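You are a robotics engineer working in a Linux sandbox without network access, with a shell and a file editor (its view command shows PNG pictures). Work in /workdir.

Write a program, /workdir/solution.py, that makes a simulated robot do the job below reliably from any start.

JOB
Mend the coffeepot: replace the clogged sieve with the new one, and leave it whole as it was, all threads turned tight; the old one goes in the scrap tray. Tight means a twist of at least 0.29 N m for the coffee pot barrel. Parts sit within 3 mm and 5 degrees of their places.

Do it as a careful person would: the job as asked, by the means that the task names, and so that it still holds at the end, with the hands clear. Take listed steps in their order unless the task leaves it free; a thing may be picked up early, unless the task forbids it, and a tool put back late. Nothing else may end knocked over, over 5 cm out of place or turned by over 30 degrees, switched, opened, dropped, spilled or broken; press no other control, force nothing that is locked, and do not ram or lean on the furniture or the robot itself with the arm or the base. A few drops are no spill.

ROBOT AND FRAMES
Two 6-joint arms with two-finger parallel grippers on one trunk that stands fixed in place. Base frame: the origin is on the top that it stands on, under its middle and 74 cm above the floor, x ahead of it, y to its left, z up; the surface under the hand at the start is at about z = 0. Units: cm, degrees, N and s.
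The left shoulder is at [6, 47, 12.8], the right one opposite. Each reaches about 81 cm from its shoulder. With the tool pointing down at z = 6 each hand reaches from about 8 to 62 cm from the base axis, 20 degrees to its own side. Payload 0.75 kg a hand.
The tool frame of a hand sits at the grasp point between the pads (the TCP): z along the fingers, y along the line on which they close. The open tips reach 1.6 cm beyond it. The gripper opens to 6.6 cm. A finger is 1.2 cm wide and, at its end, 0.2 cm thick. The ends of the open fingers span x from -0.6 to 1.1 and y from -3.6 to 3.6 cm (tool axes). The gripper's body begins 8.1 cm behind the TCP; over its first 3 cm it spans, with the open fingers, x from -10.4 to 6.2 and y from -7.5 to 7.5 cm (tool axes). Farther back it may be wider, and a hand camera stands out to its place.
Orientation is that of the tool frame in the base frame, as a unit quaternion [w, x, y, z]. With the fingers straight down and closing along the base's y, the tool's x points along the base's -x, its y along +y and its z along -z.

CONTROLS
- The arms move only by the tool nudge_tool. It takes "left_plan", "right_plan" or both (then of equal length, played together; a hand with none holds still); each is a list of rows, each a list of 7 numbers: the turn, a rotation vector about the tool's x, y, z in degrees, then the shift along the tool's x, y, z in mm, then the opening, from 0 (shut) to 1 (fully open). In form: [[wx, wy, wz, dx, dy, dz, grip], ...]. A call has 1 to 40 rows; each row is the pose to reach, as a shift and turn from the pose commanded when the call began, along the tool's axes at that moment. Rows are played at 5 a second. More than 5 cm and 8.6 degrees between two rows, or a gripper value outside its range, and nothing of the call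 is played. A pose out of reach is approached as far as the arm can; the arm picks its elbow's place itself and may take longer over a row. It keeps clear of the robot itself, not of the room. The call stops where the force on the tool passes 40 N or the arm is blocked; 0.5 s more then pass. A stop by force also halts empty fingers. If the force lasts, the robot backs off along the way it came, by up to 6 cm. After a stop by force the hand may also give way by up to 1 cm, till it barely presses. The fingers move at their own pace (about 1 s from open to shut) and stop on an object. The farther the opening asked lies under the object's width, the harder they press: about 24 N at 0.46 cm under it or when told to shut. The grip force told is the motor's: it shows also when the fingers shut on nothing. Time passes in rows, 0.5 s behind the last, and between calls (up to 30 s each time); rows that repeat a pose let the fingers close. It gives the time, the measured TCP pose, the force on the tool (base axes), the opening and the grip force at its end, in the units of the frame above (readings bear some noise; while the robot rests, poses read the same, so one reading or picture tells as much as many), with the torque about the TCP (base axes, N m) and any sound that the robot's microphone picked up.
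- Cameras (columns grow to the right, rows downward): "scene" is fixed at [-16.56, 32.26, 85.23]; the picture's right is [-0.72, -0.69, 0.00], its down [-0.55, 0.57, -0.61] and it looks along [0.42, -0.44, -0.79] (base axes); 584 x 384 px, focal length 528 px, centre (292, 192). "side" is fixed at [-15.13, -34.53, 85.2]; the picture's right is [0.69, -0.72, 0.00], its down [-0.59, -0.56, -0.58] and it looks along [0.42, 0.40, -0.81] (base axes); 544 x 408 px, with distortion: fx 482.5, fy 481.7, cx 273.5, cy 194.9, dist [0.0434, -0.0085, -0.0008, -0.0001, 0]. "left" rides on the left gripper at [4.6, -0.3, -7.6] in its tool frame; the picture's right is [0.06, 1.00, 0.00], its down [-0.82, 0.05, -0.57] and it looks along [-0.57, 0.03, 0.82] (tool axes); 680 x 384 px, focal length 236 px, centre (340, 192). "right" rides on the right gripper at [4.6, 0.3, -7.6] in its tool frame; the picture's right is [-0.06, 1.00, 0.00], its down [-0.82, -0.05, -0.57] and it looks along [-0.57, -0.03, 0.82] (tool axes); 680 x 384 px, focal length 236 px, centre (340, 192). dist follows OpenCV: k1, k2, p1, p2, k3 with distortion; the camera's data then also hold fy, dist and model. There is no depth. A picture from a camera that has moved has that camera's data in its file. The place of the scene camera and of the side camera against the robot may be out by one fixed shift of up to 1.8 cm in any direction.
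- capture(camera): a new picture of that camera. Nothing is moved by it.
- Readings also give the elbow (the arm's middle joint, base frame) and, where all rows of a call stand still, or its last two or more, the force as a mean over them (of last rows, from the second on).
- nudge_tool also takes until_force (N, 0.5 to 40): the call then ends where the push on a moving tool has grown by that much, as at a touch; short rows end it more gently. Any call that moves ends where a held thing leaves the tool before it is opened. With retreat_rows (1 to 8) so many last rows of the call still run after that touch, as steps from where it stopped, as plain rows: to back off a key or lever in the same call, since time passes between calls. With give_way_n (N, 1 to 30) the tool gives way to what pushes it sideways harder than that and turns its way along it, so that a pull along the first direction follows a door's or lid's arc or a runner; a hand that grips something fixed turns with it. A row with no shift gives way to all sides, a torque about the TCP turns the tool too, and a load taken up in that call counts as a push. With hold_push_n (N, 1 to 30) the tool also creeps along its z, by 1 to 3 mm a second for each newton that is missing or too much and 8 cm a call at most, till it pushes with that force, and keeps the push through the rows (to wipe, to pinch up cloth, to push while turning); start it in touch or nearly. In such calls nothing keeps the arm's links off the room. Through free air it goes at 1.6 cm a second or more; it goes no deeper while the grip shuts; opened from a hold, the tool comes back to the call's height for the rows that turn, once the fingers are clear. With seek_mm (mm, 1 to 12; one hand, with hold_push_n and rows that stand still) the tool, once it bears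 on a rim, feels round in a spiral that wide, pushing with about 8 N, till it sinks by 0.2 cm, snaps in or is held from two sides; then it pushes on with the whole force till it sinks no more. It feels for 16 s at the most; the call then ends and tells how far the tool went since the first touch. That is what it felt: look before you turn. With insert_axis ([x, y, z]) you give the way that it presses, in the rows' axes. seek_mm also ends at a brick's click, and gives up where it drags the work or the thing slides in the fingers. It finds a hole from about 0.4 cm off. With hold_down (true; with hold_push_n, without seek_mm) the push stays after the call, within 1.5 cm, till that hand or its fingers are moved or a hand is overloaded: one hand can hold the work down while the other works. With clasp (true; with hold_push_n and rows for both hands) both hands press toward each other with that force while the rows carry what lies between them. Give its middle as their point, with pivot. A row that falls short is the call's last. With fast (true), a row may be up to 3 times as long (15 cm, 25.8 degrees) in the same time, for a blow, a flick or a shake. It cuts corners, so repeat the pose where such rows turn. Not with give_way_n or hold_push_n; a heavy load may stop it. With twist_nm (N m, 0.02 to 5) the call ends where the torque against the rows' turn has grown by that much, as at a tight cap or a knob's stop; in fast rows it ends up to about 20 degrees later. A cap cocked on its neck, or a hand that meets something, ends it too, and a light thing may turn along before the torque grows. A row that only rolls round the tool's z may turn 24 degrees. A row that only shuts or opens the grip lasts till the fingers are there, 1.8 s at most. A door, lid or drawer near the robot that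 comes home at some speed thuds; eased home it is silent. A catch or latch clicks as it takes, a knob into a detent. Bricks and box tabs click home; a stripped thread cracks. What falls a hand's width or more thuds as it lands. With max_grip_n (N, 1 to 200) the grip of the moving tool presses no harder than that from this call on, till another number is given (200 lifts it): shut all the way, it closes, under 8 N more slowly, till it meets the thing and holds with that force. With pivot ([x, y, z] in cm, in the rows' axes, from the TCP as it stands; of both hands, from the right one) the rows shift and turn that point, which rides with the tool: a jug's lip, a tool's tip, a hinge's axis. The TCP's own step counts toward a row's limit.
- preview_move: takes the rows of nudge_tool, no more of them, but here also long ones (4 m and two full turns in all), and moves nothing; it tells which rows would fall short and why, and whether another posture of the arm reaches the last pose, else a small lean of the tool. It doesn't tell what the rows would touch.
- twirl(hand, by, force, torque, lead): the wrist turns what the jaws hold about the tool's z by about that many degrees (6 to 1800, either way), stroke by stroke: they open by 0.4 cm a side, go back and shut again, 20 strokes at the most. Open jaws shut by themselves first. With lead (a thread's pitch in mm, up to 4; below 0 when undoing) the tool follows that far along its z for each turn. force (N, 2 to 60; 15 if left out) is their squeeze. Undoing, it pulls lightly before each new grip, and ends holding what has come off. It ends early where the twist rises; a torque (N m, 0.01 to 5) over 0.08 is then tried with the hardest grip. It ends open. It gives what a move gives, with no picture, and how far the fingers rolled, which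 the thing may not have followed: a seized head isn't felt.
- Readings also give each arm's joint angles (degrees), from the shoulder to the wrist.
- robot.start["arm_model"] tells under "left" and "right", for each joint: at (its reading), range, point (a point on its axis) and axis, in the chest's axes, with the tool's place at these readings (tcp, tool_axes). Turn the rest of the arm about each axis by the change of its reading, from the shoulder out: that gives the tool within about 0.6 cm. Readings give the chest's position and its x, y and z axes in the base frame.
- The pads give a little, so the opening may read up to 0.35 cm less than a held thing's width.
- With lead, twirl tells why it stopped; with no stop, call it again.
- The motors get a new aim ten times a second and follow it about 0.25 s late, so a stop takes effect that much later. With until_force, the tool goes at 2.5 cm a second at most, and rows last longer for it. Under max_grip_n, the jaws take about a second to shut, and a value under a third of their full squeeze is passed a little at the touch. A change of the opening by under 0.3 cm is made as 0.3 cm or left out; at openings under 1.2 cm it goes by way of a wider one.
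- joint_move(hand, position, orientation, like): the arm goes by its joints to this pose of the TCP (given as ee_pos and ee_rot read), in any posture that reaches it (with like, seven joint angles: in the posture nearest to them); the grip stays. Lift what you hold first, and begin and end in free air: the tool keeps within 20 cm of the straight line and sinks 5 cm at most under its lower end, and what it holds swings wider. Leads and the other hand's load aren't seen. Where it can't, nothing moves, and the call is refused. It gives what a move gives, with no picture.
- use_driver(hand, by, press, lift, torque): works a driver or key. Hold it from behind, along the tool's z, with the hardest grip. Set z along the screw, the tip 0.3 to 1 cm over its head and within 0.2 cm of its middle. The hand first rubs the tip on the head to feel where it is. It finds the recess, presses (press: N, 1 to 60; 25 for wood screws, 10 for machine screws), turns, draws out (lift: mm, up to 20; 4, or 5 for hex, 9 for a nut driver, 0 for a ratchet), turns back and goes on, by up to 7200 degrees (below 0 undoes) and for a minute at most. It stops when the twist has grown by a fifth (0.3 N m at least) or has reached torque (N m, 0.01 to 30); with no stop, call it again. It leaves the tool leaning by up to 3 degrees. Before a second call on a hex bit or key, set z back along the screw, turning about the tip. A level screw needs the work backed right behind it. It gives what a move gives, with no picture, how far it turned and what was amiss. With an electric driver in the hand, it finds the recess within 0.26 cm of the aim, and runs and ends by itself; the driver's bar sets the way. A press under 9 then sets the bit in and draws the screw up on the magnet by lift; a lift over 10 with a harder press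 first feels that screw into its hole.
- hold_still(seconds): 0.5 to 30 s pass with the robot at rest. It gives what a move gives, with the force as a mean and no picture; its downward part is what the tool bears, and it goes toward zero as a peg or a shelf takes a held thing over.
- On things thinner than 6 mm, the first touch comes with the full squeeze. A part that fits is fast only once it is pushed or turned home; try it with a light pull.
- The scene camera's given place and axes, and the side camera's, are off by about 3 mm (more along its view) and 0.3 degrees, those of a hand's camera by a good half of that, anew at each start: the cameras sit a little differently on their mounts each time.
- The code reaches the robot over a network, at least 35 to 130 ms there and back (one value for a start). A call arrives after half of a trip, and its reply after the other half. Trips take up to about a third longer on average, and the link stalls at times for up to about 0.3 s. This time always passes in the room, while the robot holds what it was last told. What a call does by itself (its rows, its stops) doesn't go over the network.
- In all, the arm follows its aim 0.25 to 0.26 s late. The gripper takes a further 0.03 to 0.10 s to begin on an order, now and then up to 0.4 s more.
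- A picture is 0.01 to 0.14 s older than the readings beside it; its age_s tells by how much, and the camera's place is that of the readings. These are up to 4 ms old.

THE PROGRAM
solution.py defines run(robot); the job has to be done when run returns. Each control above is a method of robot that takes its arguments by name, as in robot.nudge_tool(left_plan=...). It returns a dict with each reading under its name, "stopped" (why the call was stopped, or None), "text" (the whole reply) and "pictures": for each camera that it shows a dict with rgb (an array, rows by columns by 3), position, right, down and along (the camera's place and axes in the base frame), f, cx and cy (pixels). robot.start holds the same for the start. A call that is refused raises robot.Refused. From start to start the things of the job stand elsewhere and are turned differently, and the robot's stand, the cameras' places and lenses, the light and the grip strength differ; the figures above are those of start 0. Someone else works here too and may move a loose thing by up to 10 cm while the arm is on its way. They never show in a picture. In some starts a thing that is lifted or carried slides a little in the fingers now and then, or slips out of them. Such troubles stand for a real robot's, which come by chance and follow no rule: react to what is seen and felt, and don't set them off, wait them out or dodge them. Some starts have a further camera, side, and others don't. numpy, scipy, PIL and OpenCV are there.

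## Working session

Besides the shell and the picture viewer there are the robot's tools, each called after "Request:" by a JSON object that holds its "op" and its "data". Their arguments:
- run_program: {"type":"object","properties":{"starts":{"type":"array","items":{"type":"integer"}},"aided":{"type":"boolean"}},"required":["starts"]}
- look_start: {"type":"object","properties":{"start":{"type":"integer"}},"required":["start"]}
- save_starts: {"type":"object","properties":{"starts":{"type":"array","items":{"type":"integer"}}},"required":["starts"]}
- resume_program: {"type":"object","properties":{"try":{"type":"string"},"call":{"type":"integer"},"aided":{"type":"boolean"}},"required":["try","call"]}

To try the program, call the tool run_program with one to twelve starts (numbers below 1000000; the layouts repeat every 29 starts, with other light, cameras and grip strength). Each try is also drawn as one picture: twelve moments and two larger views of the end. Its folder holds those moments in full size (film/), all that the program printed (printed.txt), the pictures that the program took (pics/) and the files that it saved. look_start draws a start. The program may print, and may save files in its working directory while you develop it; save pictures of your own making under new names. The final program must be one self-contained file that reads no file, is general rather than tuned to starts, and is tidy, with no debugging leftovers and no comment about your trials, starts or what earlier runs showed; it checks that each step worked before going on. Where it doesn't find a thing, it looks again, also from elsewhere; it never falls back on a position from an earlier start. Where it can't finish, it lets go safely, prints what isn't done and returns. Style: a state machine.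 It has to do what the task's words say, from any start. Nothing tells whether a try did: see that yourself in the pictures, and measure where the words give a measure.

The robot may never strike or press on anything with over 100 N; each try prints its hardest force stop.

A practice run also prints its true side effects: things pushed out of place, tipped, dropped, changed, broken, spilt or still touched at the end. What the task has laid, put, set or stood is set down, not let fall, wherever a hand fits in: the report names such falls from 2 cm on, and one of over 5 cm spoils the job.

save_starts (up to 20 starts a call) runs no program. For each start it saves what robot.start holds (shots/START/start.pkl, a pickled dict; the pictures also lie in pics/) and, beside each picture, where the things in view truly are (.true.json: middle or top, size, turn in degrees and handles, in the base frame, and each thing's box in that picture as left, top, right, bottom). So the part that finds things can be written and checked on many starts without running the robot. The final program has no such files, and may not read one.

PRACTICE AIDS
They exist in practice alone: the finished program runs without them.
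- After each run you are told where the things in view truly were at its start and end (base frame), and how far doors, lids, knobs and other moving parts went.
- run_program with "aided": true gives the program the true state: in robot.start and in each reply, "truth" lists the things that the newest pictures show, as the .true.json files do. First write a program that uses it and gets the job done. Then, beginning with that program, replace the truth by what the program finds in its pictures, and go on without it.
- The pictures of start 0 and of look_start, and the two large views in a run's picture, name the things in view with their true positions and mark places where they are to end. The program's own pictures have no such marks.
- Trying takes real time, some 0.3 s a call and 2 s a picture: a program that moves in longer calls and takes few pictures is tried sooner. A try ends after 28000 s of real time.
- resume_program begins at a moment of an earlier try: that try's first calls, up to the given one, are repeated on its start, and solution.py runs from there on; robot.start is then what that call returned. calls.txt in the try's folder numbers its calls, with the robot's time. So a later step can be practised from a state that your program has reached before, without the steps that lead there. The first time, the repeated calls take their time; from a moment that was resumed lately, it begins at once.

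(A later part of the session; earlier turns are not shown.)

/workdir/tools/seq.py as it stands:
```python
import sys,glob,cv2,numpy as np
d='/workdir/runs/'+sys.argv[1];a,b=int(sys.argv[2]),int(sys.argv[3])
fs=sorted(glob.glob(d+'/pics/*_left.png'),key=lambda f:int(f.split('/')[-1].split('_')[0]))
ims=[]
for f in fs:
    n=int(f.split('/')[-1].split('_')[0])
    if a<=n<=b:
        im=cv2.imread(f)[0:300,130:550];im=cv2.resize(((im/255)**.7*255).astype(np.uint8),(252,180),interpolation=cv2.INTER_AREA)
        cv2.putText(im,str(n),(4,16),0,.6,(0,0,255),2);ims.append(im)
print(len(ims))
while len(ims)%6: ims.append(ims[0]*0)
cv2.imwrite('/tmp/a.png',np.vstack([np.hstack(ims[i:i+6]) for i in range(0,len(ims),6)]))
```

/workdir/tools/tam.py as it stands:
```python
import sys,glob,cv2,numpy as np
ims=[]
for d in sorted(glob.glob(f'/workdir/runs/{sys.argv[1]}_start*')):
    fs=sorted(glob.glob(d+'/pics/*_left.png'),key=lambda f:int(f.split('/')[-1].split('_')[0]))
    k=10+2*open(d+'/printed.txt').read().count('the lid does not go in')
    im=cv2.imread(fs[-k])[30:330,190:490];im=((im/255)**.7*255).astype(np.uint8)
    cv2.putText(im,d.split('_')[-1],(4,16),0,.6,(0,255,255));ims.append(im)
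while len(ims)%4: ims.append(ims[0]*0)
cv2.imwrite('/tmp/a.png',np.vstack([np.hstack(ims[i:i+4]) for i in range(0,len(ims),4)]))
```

View /tmp/t55.png

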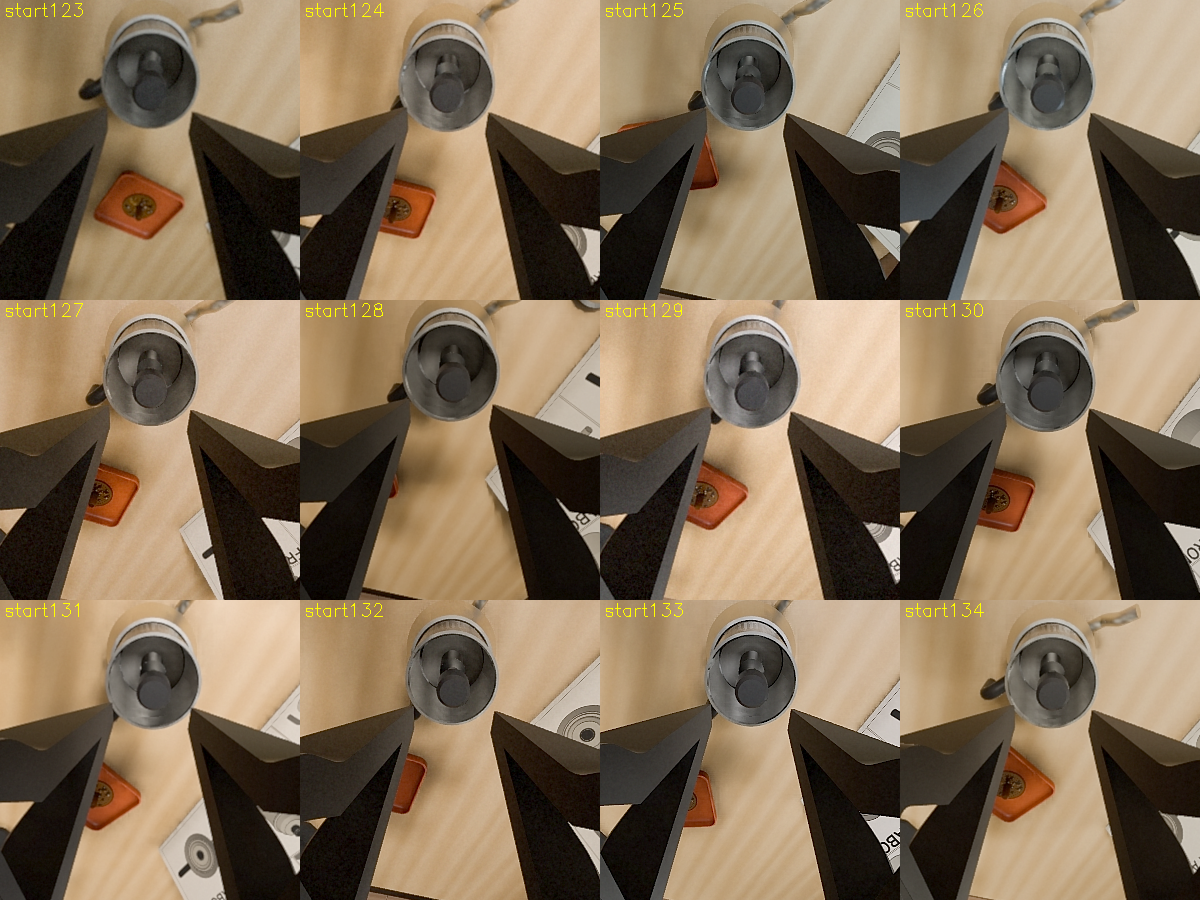

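View /tmp/a.png

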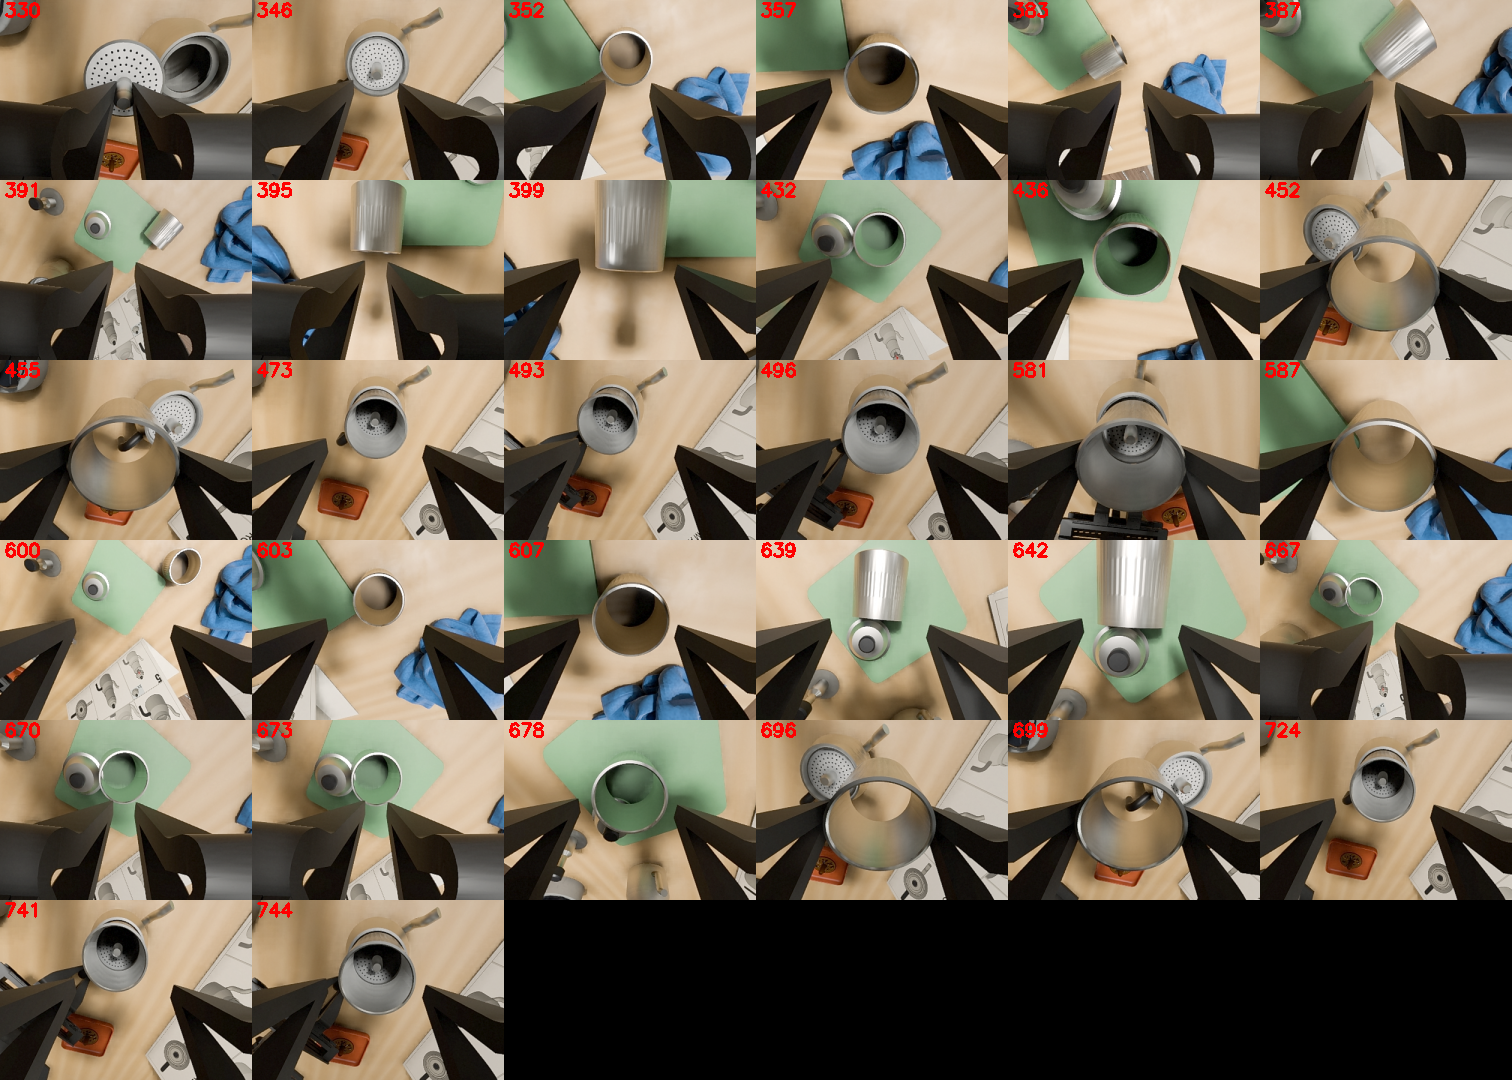

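Request:
{"op": "run_program", "data": {"starts": [135,136,137,138,139,140,141,142,143,144,145,146]}}

```text
start 135: the program ran to its end; ended at 733 s after 544 calls; force stops 0; side effects: none; picture: runs/056_start135/film.png
truly, at the start (base frame, cm): coffee pot jug middle [23.7, -1.2, 4.8], turned -68.0 degrees; new sieve middle [37.6, 24.0, 2.4], turned 76.0 degrees; coffee pot lid middle [23.6, -0.9, 16.5], turned -68.0 degrees; coffee pot barrel middle [23.6, -0.9, 11.7], turned -68.0 degrees; pasado scrap top [22.9, -21.8, 0.4], turned -88.0 degrees; scrap tray middle [22.9, -21.8, 0.9], turned -88.0 degrees; coffee pot board middle [29.4, 22.7, 0.4], turned -92.0 degrees; coffee pot leaflet middle [52.5, -7.1, 13.3], turned -94.0 degrees
truly, at the end (base frame, cm): coffee pot jug middle [23.7, -1.4, 4.8], turned -72.0 degrees; new sieve middle [23.6, -1.0, 9.8], turned 125.0 degrees; coffee pot lid middle [23.6, -1.2, 16.5], turned -39.0 degrees; coffee pot barrel middle [23.6, -1.1, 11.7], turned -177.0 degrees; clogged sieve middle [23.0, -21.9, 2.0], turned -112.0 degrees; pasado scrap top [22.9, -21.7, 0.4], turned -88.0 degrees; scrap tray middle [22.9, -21.7, 0.9], turned -88.0 degrees; coffee pot board middle [29.5, 22.7, 0.4], turned -92.0 degrees; blue school t-shirt middle [50.0, 42.4, 3.2], its own corners (two of the hem, then the upper outer ends) [[42.1, 41.9, 0.1], [49.3, 42.8, 0.1], [54.9, 32.6, 0.1], [44.5, 50.1, 0.1]], the middle of its top edge [58.4, 40.2, 0.5], 20% lying open; coffee pot leaflet middle [52.5, -7.1, 13.3], turned -94.0 degrees
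While trying to set the barrel on: the barrel is no longer where it was.
While trying to set the barrel on: the barrel is no longer where it was.

start 136: the program ran to its end; ended at 782 s after 542 calls; force stops 0; side effects: none; picture: runs/056_start136/film.png
truly, at the start (base frame, cm): coffee pot jug middle [29.5, -1.8, 4.8], turned -116.0 degrees; new sieve middle [37.5, 22.9, 2.4], turned 62.0 degrees; coffee pot lid middle [29.7, -1.6, 16.5], turned -116.0 degrees; coffee pot barrel middle [29.7, -1.6, 11.7], turned -116.0 degrees; pasado scrap top [29.5, -23.9, 0.4], turned -96.0 degrees; coffee pot leaflet middle [50.9, -11.6, 13.3], turned -92.0 degrees; scrap tray middle [29.5, -23.9, 0.9], turned -96.0 degrees; coffee pot board middle [29.7, 22.2, 0.4], turned -89.0 degrees
truly, at the end (base frame, cm): coffee pot jug middle [28.9, -1.5, 4.8], turned -124.0 degrees; new sieve middle [29.1, -1.3, 9.8], turned 85.0 degrees; coffee pot lid middle [29.1, -1.3, 16.5], turned -117.0 degrees; coffee pot barrel middle [29.1, -1.3, 11.7], turned 102.0 degrees; clogged sieve middle [29.6, -23.7, 2.0], turned -146.0 degrees; pasado scrap top [29.5, -23.9, 0.4], turned -96.0 degrees; coffee pot board middle [29.7, 22.2, 0.4], turned -89.0 degrees; scrap tray middle [29.5, -23.9, 0.9], turned -96.0 degrees; coffee pot leaflet middle [50.9, -11.6, 13.3], turned -92.0 degrees; blue school t-shirt middle [50.0, 42.4, 3.2], its own corners (two of the hem, then the upper outer ends) [[42.1, 41.9, 0.1], [49.3, 42.8, 0.1], [54.9, 32.6, 0.1], [44.5, 50.1, 0.1]], the middle of its top edge [58.4, 40.2, 0.5], 20% lying open; pan support board middle [26.2, -43.5, -13.2], turned -90.0 degrees

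start 137: the program ran to its end; ended at 729 s after 539 calls; force stops 0; side effects: none; picture: runs/056_start137/film.png
truly, at the start (base frame, cm): coffee pot jug middle [33.3, -5.3, 4.8], turned -130.0 degrees; new sieve middle [23.4, 25.0, 2.4], turned -145.0 degrees; coffee pot lid middle [33.5, -5.1, 16.5], turned -130.0 degrees; coffee pot barrel middle [33.5, -5.1, 11.7], turned -130.0 degrees; pasado scrap top [25.8, -24.3, 0.4], turned -103.0 degrees; scrap tray middle [25.8, -24.3, 0.9], turned -103.0 degrees; coffee pot leaflet middle [54.1, -5.0, 13.3], turned -90.0 degrees; coffee pot board middle [24.2, 25.2, 0.4], turned -71.0 degrees
truly, at the end (base frame, cm): coffee pot jug middle [33.7, -5.9, 4.8], turned -133.0 degrees; new sieve middle [33.9, -5.6, 9.8], turned -180.0 degrees; coffee pot lid middle [33.9, -5.7, 16.5], turned -133.0 degrees; coffee pot barrel middle [33.8, -5.7, 11.7], turned -168.0 degrees; clogged sieve middle [26.0, -24.0, 2.0], turned -144.0 degrees; pasado scrap top [25.8, -24.3, 0.4], turned -103.0 degrees; coffee pot board middle [24.2, 25.2, 0.4], turned -71.0 degrees; scrap tray middle [25.8, -24.3, 0.9], turned -103.0 degrees; blue school t-shirt middle [50.0, 42.4, 3.2], its own corners (two of the hem, then the upper outer ends) [[42.1, 41.9, 0.1], [49.3, 42.8, 0.1], [54.9, 32.6, 0.1], [44.5, 50.1, 0.1]], the middle of its top edge [58.4, 40.2, 0.5], 20% lying open; coffee pot leaflet middle [54.1, -5.0, 13.3], turned -90.0 degrees

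start 138: the program ran to its end; ended at 740 s after 541 calls; force stops 0; side effects: none; picture: runs/056_start138/film.png
truly, at the start (base frame, cm): coffee pot jug middle [26.6, 0.8, 4.8], turned -121.0 degrees; new sieve middle [33.5, 20.3, 2.4], turned -141.0 degrees; coffee pot lid middle [26.7, 1.0, 16.5], turned -121.0 degrees; coffee pot barrel middle [26.7, 1.0, 11.7], turned -121.0 degrees; pasado scrap top [27.5, -20.7, 0.4], turned -91.0 degrees; coffee pot board middle [29.7, 23.9, 0.4], turned -90.0 degrees; scrap tray middle [27.5, -20.7, 0.9], turned -91.0 degrees; coffee pot leaflet middle [52.9, 3.3, 13.3], turned -93.0 degrees
truly, at the end (base frame, cm): coffee pot jug middle [26.3, 0.3, 4.8], turned -128.0 degrees; new sieve middle [26.6, 0.5, 9.8], turned -150.0 degrees; coffee pot lid middle [26.5, 0.6, 16.5], turned -126.0 degrees; coffee pot barrel middle [26.5, 0.5, 11.7], turned 146.0 degrees; clogged sieve middle [27.5, -20.3, 2.0], turned -141.0 degrees; pasado scrap top [27.5, -20.7, 0.4], turned -91.0 degrees; coffee pot board middle [29.7, 23.9, 0.4], turned -90.0 degrees; scrap tray middle [27.5, -20.7, 0.9], turned -91.0 degrees; blue school t-shirt middle [50.0, 42.4, 3.2], its own corners (two of the hem, then the upper outer ends) [[42.1, 41.9, 0.1], [49.3, 42.8, 0.1], [54.9, 32.6, 0.1], [44.5, 50.1, 0.1]], the middle of its top edge [58.4, 40.2, 0.5], 20% lying open; coffee pot leaflet middle [52.9, 3.3, 13.3], turned -93.0 degrees

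start 139: the program ran to its end; ended at 737 s after 558 calls; force stops 0; side effects: none; picture: runs/056_start139/film.png
truly, at the start (base frame, cm): coffee pot jug middle [31.6, -0.8, 4.8], turned -145.0 degrees; new sieve middle [21.4, 18.9, 2.4], turned 175.0 degrees; coffee pot lid middle [31.8, -0.7, 16.5], turned -145.0 degrees; coffee pot barrel middle [31.8, -0.7, 11.7], turned -145.0 degrees; pasado scrap top [25.9, -22.7, 0.4], turned -115.0 degrees; scrap tray middle [25.9, -22.7, 0.9], turned -115.0 degrees; coffee pot board middle [26.9, 25.7, 0.4], turned -83.0 degrees; coffee pot leaflet middle [52.7, 6.2, 13.3], turned -91.0 degrees
truly, at the end (base frame, cm): coffee pot jug middle [31.5, -1.0, 4.8], turned -135.0 degrees; new sieve middle [31.7, -0.7, 9.8], turned 174.0 degrees; coffee pot lid middle [31.7, -0.8, 16.5], turned -136.0 degrees; coffee pot barrel middle [31.7, -0.8, 11.7], turned 160.0 degrees; clogged sieve middle [26.0, -22.7, 2.0], turned -137.0 degrees; pasado scrap top [25.9, -22.7, 0.4], turned -115.0 degrees; coffee pot board middle [26.9, 25.7, 0.4], turned -83.0 degrees; scrap tray middle [25.9, -22.7, 0.9], turned -115.0 degrees; blue school t-shirt middle [50.0, 42.4, 3.2], its own corners (two of the hem, then the upper outer ends) [[42.1, 41.9, 0.1], [49.3, 42.8, 0.1], [54.9, 32.6, 0.1], [44.5, 50.1, 0.1]], the middle of its top edge [58.4, 40.2, 0.5], 20% lying open; coffee pot leaflet middle [52.7, 6.2, 13.3], turned -91.0 degrees
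While trying to set the barrel on: the barrel is no longer where it was.
While trying to set the barrel on: the barrel is no longer where it was.

start 140: the program ran to its end; ended at 749 s after 512 calls; force stops 0; side effects: none; picture: runs/056_start140/film.png
truly, at the start (base frame, cm): coffee pot jug middle [15.3, 7.4, 4.8], turned -99.0 degrees; new sieve middle [25.6, 22.1, 2.4], turned -168.0 degrees; coffee pot lid middle [15.4, 7.7, 16.5], turned -99.0 degrees; coffee pot barrel middle [15.4, 7.7, 11.7], turned -99.0 degrees; pasado scrap top [23.3, -18.3, 0.4], turned -64.0 degrees; coffee pot board middle [24.4, 27.8, 0.4], turned -92.0 degrees; blue school t-shirt middle [45.0, 47.4, 3.2], its own corners (two of the hem, then the upper outer ends) [[37.1, 47.0, 0.1], [44.3, 47.8, 0.1], [49.9, 37.6, 0.1], [39.5, 55.1, 0.1]], the middle of its top edge [53.4, 45.2, 0.5], 20% lying open; coffee pot leaflet middle [48.1, -1.4, 13.3], turned -95.0 degrees; scrap tray middle [23.3, -18.3, 0.9], turned -64.0 degrees
truly, at the end (base frame, cm): coffee pot jug middle [15.0, 7.3, 4.8], turned -100.0 degrees; new sieve middle [15.0, 7.5, 9.8], turned 80.0 degrees; coffee pot lid middle [15.0, 7.6, 16.5], turned -74.0 degrees; coffee pot barrel middle [15.0, 7.6, 11.7], turned 150.0 degrees; clogged sieve middle [23.1, -18.4, 2.0], turned -109.0 degrees; pasado scrap top [23.3, -18.3, 0.4], turned -64.0 degrees; coffee pot board middle [24.5, 27.7, 0.4], turned -92.0 degrees; scrap tray middle [23.3, -18.3, 0.9], turned -64.0 degrees; blue school t-shirt middle [45.0, 47.4, 3.2], its own corners (two of the hem, then the upper outer ends) [[37.1, 47.0, 0.1], [44.3, 47.8, 0.1], [49.9, 37.6, 0.1], [39.5, 55.1, 0.1]], the middle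 of its top edge [53.4, 45.2, 0.5], 20% lying open; coffee pot leaflet middle [48.1, -1.4, 13.3], turned -95.0 degrees
truly, parts that move: dial turns from 0 (shut) to 355 (open) degrees: 0 at the start, 0 to 0 on the way, 0 at the end

start 141: the program ran to its end; ended at 769 s after 548 calls; force stops 0; side effects: none; picture: runs/056_start141/film.png
truly, at the start (base frame, cm): coffee pot jug middle [17.9, -4.5, 4.8], turned -85.0 degrees; new sieve middle [22.8, 17.6, 2.2], turned 133.0 degrees; coffee pot lid middle [17.9, -4.2, 16.5], turned -85.0 degrees; coffee pot barrel middle [17.9, -4.2, 11.7], turned -85.0 degrees; pasado scrap top [23.9, -24.8, 0.4], turned -78.0 degrees; scrap tray middle [23.9, -24.8, 0.9], turned -78.0 degrees; coffee pot leaflet middle [53.5, 0.7, 13.3], turned -79.0 degrees; coffee pot board middle [27.7, 26.6, 0.4], turned -97.0 degrees
truly, at the end (base frame, cm): coffee pot jug middle [17.8, -4.7, 4.8], turned -88.0 degrees; new sieve middle [17.8, -4.5, 9.8], turned 70.0 degrees; coffee pot lid middle [17.7, -4.4, 16.5], turned -89.0 degrees; coffee pot barrel middle [17.8, -4.4, 11.7], turned 119.0 degrees; clogged sieve middle [24.3, -24.4, 2.0], turned -117.0 degrees; pasado scrap top [23.9, -24.7, 0.4], turned -78.0 degrees; coffee pot board middle [27.8, 26.5, 0.4], turned -97.0 degrees; scrap tray middle [23.9, -24.7, 0.9], turned -78.0 degrees; blue school t-shirt middle [50.0, 42.4, 3.2], its own corners (two of the hem, then the upper outer ends) [[42.1, 42.0, 0.1], [49.3, 42.8, 0.1], [54.9, 32.6, 0.1], [44.5, 50.1, 0.1]], the middle of its top edge [58.4, 40.2, 0.5], 20% lying open

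start 142: the program ran to its end; ended at 721 s after 542 calls; force stops 0; side effects: none; picture: runs/056_start142/film.png
truly, at the start (base frame, cm): coffee pot jug middle [14.6, 3.8, 4.8], turned -92.0 degrees; new sieve middle [20.4, 18.0, 2.4], turned -148.0 degrees; coffee pot lid middle [14.6, 4.1, 16.5], turned -92.0 degrees; coffee pot barrel middle [14.6, 4.1, 11.7], turned -92.0 degrees; pasado scrap top [25.0, -16.6, 0.4], turned -96.0 degrees; coffee pot board middle [23.5, 26.6, 0.4], turned -72.0 degrees; coffee pot leaflet middle [48.9, -5.8, 13.3], turned -98.0 degrees; blue school t-shirt middle [45.0, 47.4, 3.2], its own corners (two of the hem, then the upper outer ends) [[37.1, 47.0, 0.1], [44.3, 47.8, 0.1], [49.9, 37.6, 0.1], [39.5, 55.1, 0.1]], the middle of its top edge [53.4, 45.2, 0.5], 20% lying open; scrap tray middle [25.0, -16.6, 0.9], turned -96.0 degrees
truly, at the end (base frame, cm): coffee pot jug middle [14.9, 3.3, 4.8], turned -98.0 degrees; new sieve middle [15.0, 3.5, 9.8], turned 171.0 degrees; coffee pot lid middle [15.1, 3.6, 16.5], turned -96.0 degrees; coffee pot barrel middle [15.0, 3.6, 11.7], turned -142.0 degrees; clogged sieve middle [25.1, -16.3, 2.0], turned -108.0 degrees; pasado scrap top [25.1, -16.6, 0.4], turned -96.0 degrees; coffee pot board middle [23.5, 26.6, 0.4], turned -72.0 degrees; scrap tray middle [25.1, -16.6, 0.9], turned -96.0 degrees; coffee pot leaflet middle [48.9, -5.8, 13.3], turned -98.0 degrees; blue school t-shirt middle [45.0, 47.4, 3.2], its own corners (two of the hem, then the upper outer ends) [[37.1, 47.0, 0.1], [44.3, 47.8, 0.1], [49.9, 37.6, 0.1], [39.5, 55.1, 0.1]], the middle of its top edge [53.4, 45.2, 0.5], 20% lying open
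truly, parts that move: dial turns from 0 (shut) to 355 (open) degrees: 0 at the start, 0 to 0 on the way, 0 at the end

start 143: the program ran to its end; ended at 724 s after 537 calls; force stops 0; side effects: none; picture: runs/056_start143/film.png
truly, at the start (base frame, cm): coffee pot jug middle [20.6, 1.5, 4.8], turned -67.0 degrees; new sieve middle [34.4, 21.4, 2.4], turned -83.0 degrees; coffee pot lid middle [20.5, 1.8, 16.5], turned -67.0 degrees; coffee pot barrel middle [20.5, 1.8, 11.7], turned -67.0 degrees; pasado scrap top [23.9, -24.4, 0.4], turned -102.0 degrees; coffee pot board middle [28.3, 22.0, 0.4], turned -85.0 degrees; scrap tray middle [23.9, -24.4, 0.9], turned -102.0 degrees; coffee pot leaflet middle [55.3, -2.1, 13.3], turned -97.0 degrees
truly, at the end (base frame, cm): coffee pot jug middle [20.4, 1.2, 4.8], turned -73.0 degrees; new sieve middle [20.4, 1.4, 9.8], turned -29.0 degrees; coffee pot lid middle [20.3, 1.6, 16.5], turned -38.0 degrees; coffee pot barrel middle [20.3, 1.5, 11.7], turned 115.0 degrees; clogged sieve middle [23.9, -24.3, 2.0], turned -116.0 degrees; pasado scrap top [23.9, -24.4, 0.4], turned -102.0 degrees; scrap tray middle [23.9, -24.4, 0.9], turned -102.0 degrees; coffee pot board middle [28.3, 22.0, 0.4], turned -85.0 degrees; blue school t-shirt middle [50.0, 42.4, 3.2], its own corners (two of the hem, then the upper outer ends) [[42.1, 41.9, 0.1], [49.3, 42.8, 0.1], [54.9, 32.6, 0.1], [44.5, 50.1, 0.1]], the middle of its top edge [58.4, 40.2, 0.5], 20% lying open

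start 144: the program ran to its end; ended at 784 s after 538 calls; force stops 0; side effects: none; picture: runs/056_start144/film.png
truly, at the start (base frame, cm): coffee pot jug middle [36.3, 1.3, 4.8], turned -106.0 degrees; new sieve middle [22.1, 22.9, 2.4], turned -3.0 degrees; coffee pot lid middle [36.3, 1.6, 16.5], turned -106.0 degrees; coffee pot barrel middle [36.3, 1.6, 11.7], turned -106.0 degrees; pasado scrap top [30.4, -19.8, 0.4], turned -93.0 degrees; scrap tray middle [30.4, -19.8, 0.9], turned -93.0 degrees; coffee pot board middle [27.2, 28.7, 0.4], turned -92.0 degrees; coffee pot leaflet middle [54.2, -3.6, 13.3], turned -90.0 degrees
truly, at the end (base frame, cm): coffee pot jug middle [36.3, 0.7, 4.8], turned -110.0 degrees; new sieve middle [36.5, 1.0, 9.8], turned -87.0 degrees; coffee pot lid middle [36.4, 1.0, 16.5], turned -170.0 degrees; coffee pot barrel middle [36.4, 0.9, 11.7], turned 158.0 degrees; clogged sieve middle [30.5, -19.5, 2.0], turned -128.0 degrees; pasado scrap top [30.4, -19.8, 0.4], turned -93.0 degrees; coffee pot board middle [27.2, 28.7, 0.4], turned -92.0 degrees; scrap tray middle [30.4, -19.8, 0.9], turned -93.0 degrees; blue school t-shirt middle [50.0, 47.4, 3.2], its own corners (two of the hem, then the upper outer ends) [[42.1, 46.9, 0.1], [49.3, 47.8, 0.1], [55.0, 37.6, 0.1], [44.5, 55.1, 0.1]], the middle of its top edge [58.4, 45.2, 0.5], 20% lying open; coffee pot leaflet middle [54.2, -3.6, 13.3], turned -90.0 degrees
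truly, parts that move: dial turns from 0 (shut) to 355 (open) degrees: 0 at the start, 0 to 0 on the way, 0 at the end

start 145: the program ran to its end; ended at 790 s after 550 calls; force stops 0; side effects: none; picture: runs/056_start145/film.png
truly, at the start (base frame, cm): coffee pot jug middle [28.5, 4.3, 4.8], turned -59.0 degrees; new sieve middle [32.5, 19.5, 2.1], turned 23.0 degrees; coffee pot lid middle [28.3, 4.5, 16.5], turned -59.0 degrees; coffee pot barrel middle [28.3, 4.5, 11.7], turned -59.0 degrees; pasado scrap top [18.8, -17.8, 0.4], turned -98.0 degrees; coffee pot board middle [25.3, 28.9, 0.4], turned -107.0 degrees; scrap tray middle [18.8, -17.8, 0.9], turned -98.0 degrees; coffee pot leaflet middle [50.7, 1.4, 13.3], turned -88.0 degrees; blue school t-shirt middle [45.0, 47.4, 3.2], its own corners (two of the hem, then the upper outer ends) [[37.1, 47.0, 0.1], [44.3, 47.8, 0.1], [49.9, 37.6, 0.1], [39.5, 55.1, 0.1]], the middle of its top edge [53.4, 45.2, 0.5], 20% lying open
truly, at the end (base frame, cm): coffee pot jug middle [28.3, 3.6, 4.8], turned -62.0 degrees; new sieve middle [28.1, 3.8, 9.8], turned 89.0 degrees; coffee pot lid middle [28.2, 3.8, 16.5], turned -60.0 degrees; coffee pot barrel middle [28.2, 3.9, 11.7], turned -155.0 degrees; clogged sieve middle [19.0, -17.5, 2.0], turned -98.0 degrees; pasado scrap top [18.8, -17.8, 0.4], turned -98.0 degrees; coffee pot board middle [25.3, 28.8, 0.4], turned -107.0 degrees; scrap tray middle [18.8, -17.8, 0.9], turned -98.0 degrees; blue school t-shirt middle [45.0, 47.4, 3.2], its own corners (two of the hem, then the upper outer ends) [[37.1, 47.0, 0.1], [44.3, 47.8, 0.1], [49.9, 37.6, 0.1], [39.5, 55.1, 0.1]], the middle of its top edge [53.4, 45.2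, 0.5], 20% lying open; coffee pot leaflet middle [50.7, 1.4, 13.3], turned -88.0 degrees

start 146: the program ran to its end; ended at 776 s after 568 calls; force stops 0; side effects: none; picture: runs/056_start146/film.png
truly, at the start (base frame, cm): coffee pot jug middle [19.4, 1.5, 4.8], turned -129.0 degrees; new sieve middle [18.4, 19.2, 2.4], turned 50.0 degrees; coffee pot lid middle [19.6, 1.7, 16.5], turned -129.0 degrees; coffee pot barrel middle [19.6, 1.7, 11.7], turned -129.0 degrees; pasado scrap top [22.3, -19.3, 0.4], turned -96.0 degrees; coffee pot leaflet middle [48.2, 5.1, 13.3], turned -87.0 degrees; scrap tray middle [22.3, -19.3, 0.9], turned -96.0 degrees; coffee pot board middle [20.8, 25.5, 0.4], turned -91.0 degrees
truly, at the end (base frame, cm): coffee pot jug middle [19.2, 1.3, 4.8], turned -131.0 degrees; new sieve middle [19.3, 1.6, 9.8], turned -25.0 degrees; coffee pot lid middle [19.4, 1.6, 16.5], turned -88.0 degrees; coffee pot barrel middle [19.3, 1.6, 11.7], turned 163.0 degrees; clogged sieve middle [22.2, -19.3, 2.0], turned -133.0 degrees; pasado scrap top [22.3, -19.3, 0.4], turned -96.0 degrees; coffee pot board middle [20.8, 25.5, 0.4], turned -91.0 degrees; scrap tray middle [22.3, -19.3, 0.9], turned -96.0 degrees; coffee pot leaflet middle [48.2, 5.1, 13.3], turned -87.0 degrees; blue school t-shirt middle [45.0, 47.4, 3.2], its own corners (two of the hem, then the upper outer ends) [[37.1, 46.9, 0.1], [44.3, 47.8, 0.1], [50.0, 37.6, 0.1], [39.5, 55.1, 0.1]], the middle of its top edge [53.4, 45.2, 0.5], 20% lying open
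While trying to put the lid on: the lid does not go in.
```

```bash
cd /workdir && python3 tools/tam.py 056 && cp /tmp/a.png /tmp/t56.png; python3 tools/seq.py 054_start114 225 330 && cp /tmp/a.png /tmp/b114.png; python3 tools/seq.py 054_start111 330 480 && cp /tmp/a.png /tmp/b111.png; python3 -c "
import cv2,numpy as np
cv2.imwrite('/tmp/a.png',np.vstack([cv2.imread('/tmp/b114.png'),cv2.imread('/tmp/b111.png')]))"
md5sum solution.py runs/054_start112/solution.py runs/055_start123/solution.py runs/056_start146/solution.py; grep -nE "open\(|truth|pickle|imwrite|np\.load|np\.save|TODO|debug" solution.py; grep -n "^import\|^from" solution.py; for r in 054 055 056; do for d in runs/${r}_start*; do [ -s $d/printed.txt ] && echo "$(basename $d): $(cut -c1-110 $d/printed.txt | sed 's/While trying to //; s/the left arm was stopped: stopped in row . (left hand): //' | tr '\n' '|')"; done; done; cat runs/05[456]_start*/printed.txt | grep -c "Not done"
```

```text
9
13
3788137bf9c5ca22cef03d374c74de16  solution.py
3788137bf9c5ca22cef03d374c74de16  runs/054_start112/solution.py
3788137bf9c5ca22cef03d374c74de16  runs/055_start123/solution.py
3788137bf9c5ca22cef03d374c74de16  runs/056_start146/solution.py
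8:from contextlib import suppress
9:from enum import Enum, auto
11:import cv2
12:import numpy as np
13:from scipy.spatial.transform import Rotation
054_start111: set the barrel on: the held thing left|set the barrel on: the held thing left|
054_start114: unscrew the barrel: the held thing lef|
054_start119: take the lid off: the held thing left |
054_start121: put the tamper in: the tamper is no longer where it was.|put the tamper in: the tamper is no longer where it was.|
054_start122: put the tamper in: the tamper is no longer where it was.|put the tamper in: the tamper is no longer where it was.|
055_start123: put the new sieve in: the new sieve is no longer where it was.|
055_start130: set the barrel on: the held thing left|set the barrel on: the held thing left|
055_start133: set the barrel on: the barrel does not go in.|
055_start134: put the new sieve in: the new sieve is no longer where it was.|put the new sieve in: the new sieve is no longer where it was.|
056_start135: set the barrel on: the barrel is no longer where it was.|set the barrel on: the barrel is no longer where it was.|
056_start139: set the barrel on: the barrel is no longer where it was.|set the barrel on: the barrel is no longer where it was.|
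056_start146: put the lid on: the lid does not go in.|
0
```

View /tmp/t56.png

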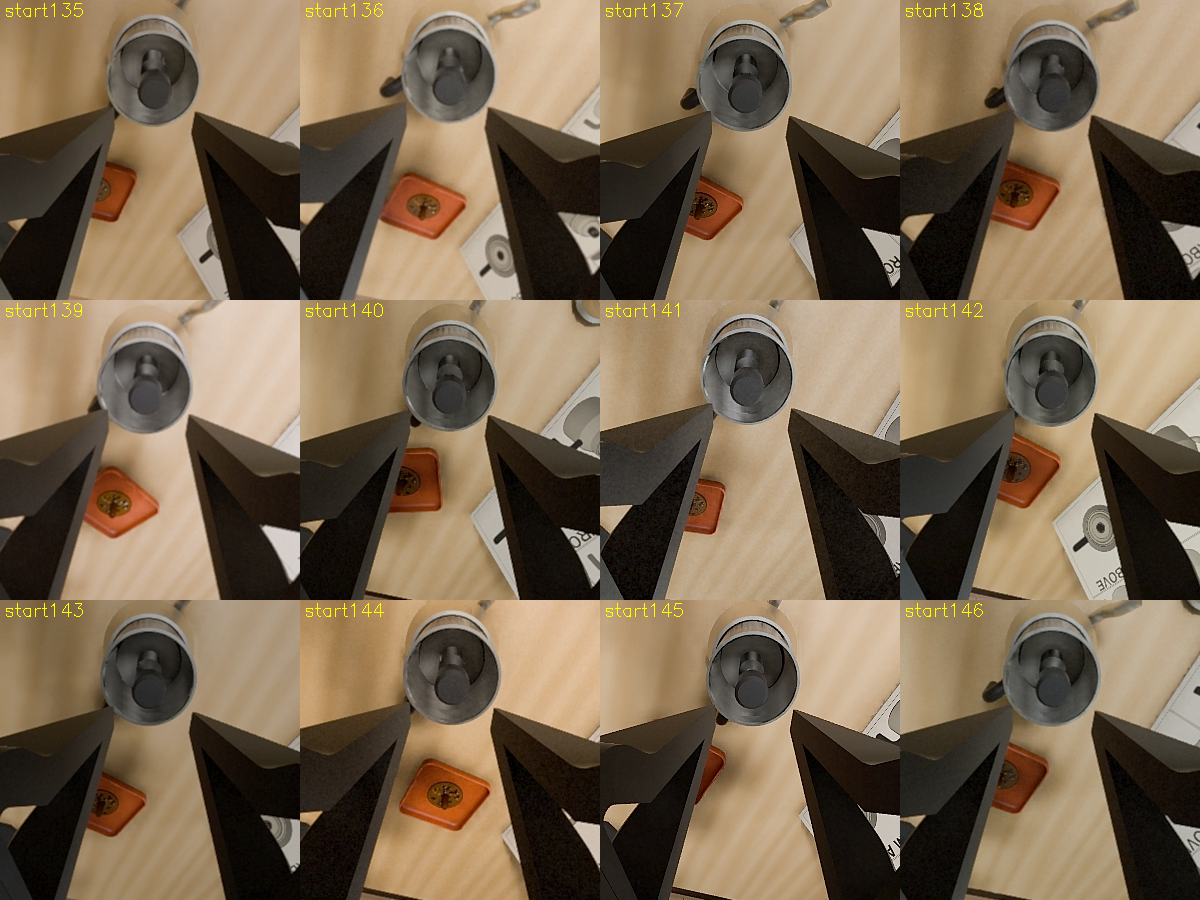

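View /tmp/a.png

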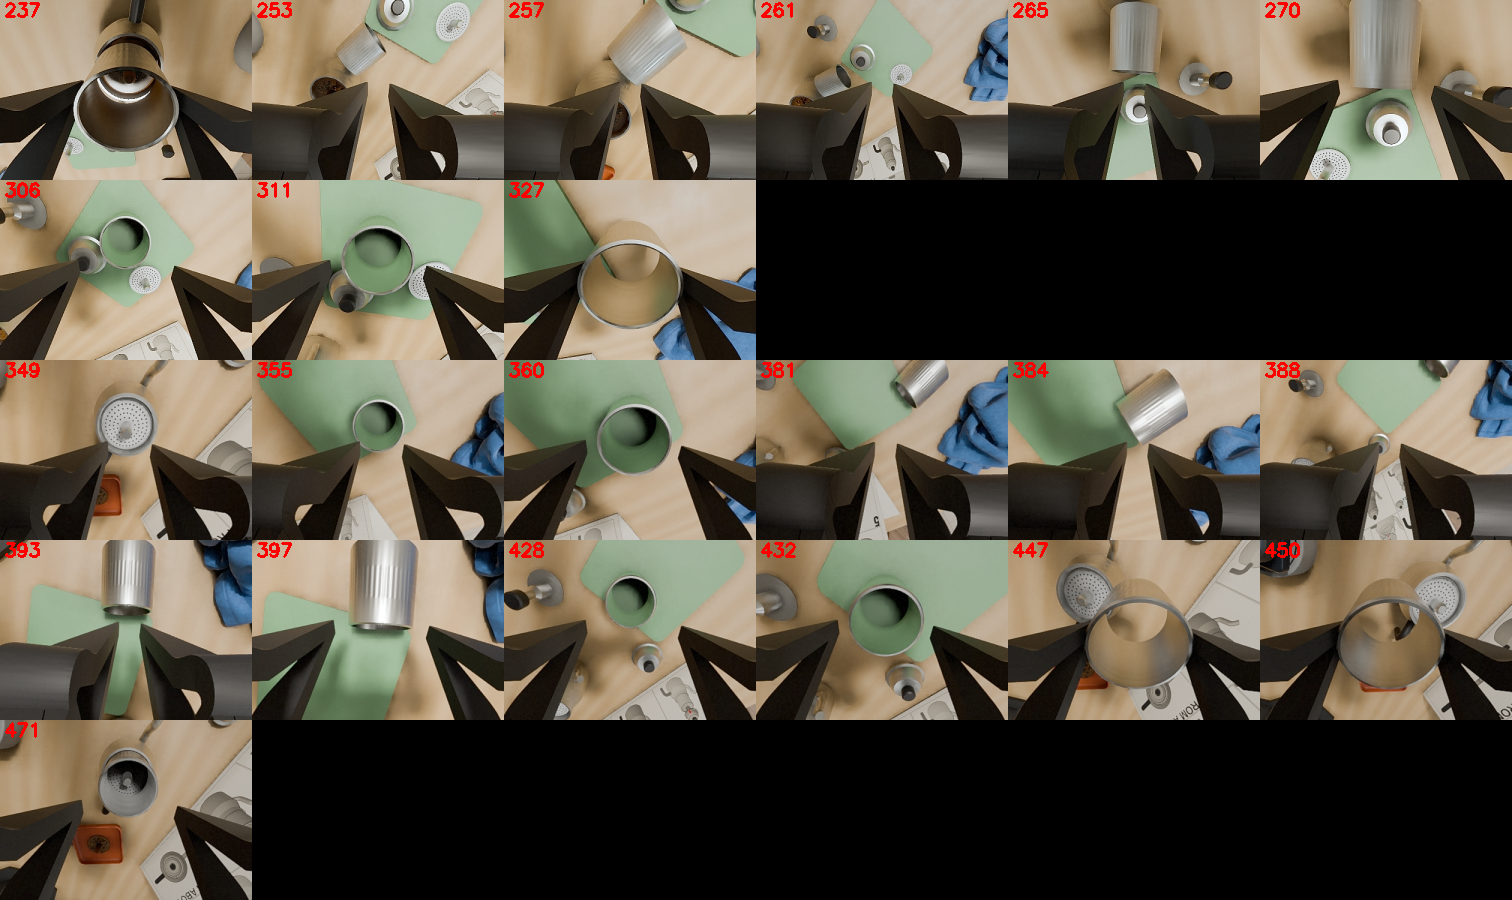

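View /workdir/runs/056_start146/film.png

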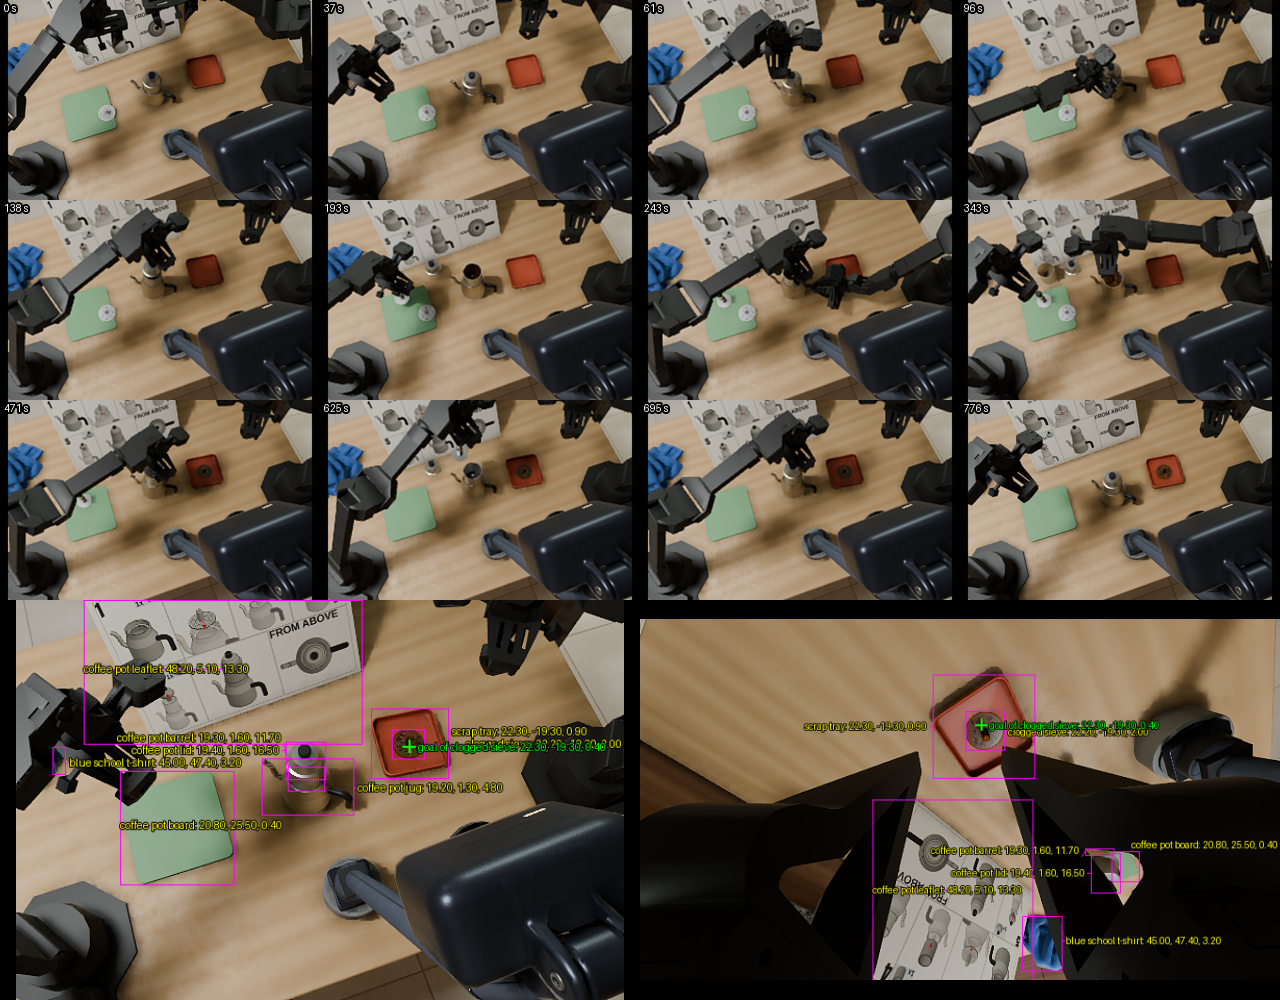

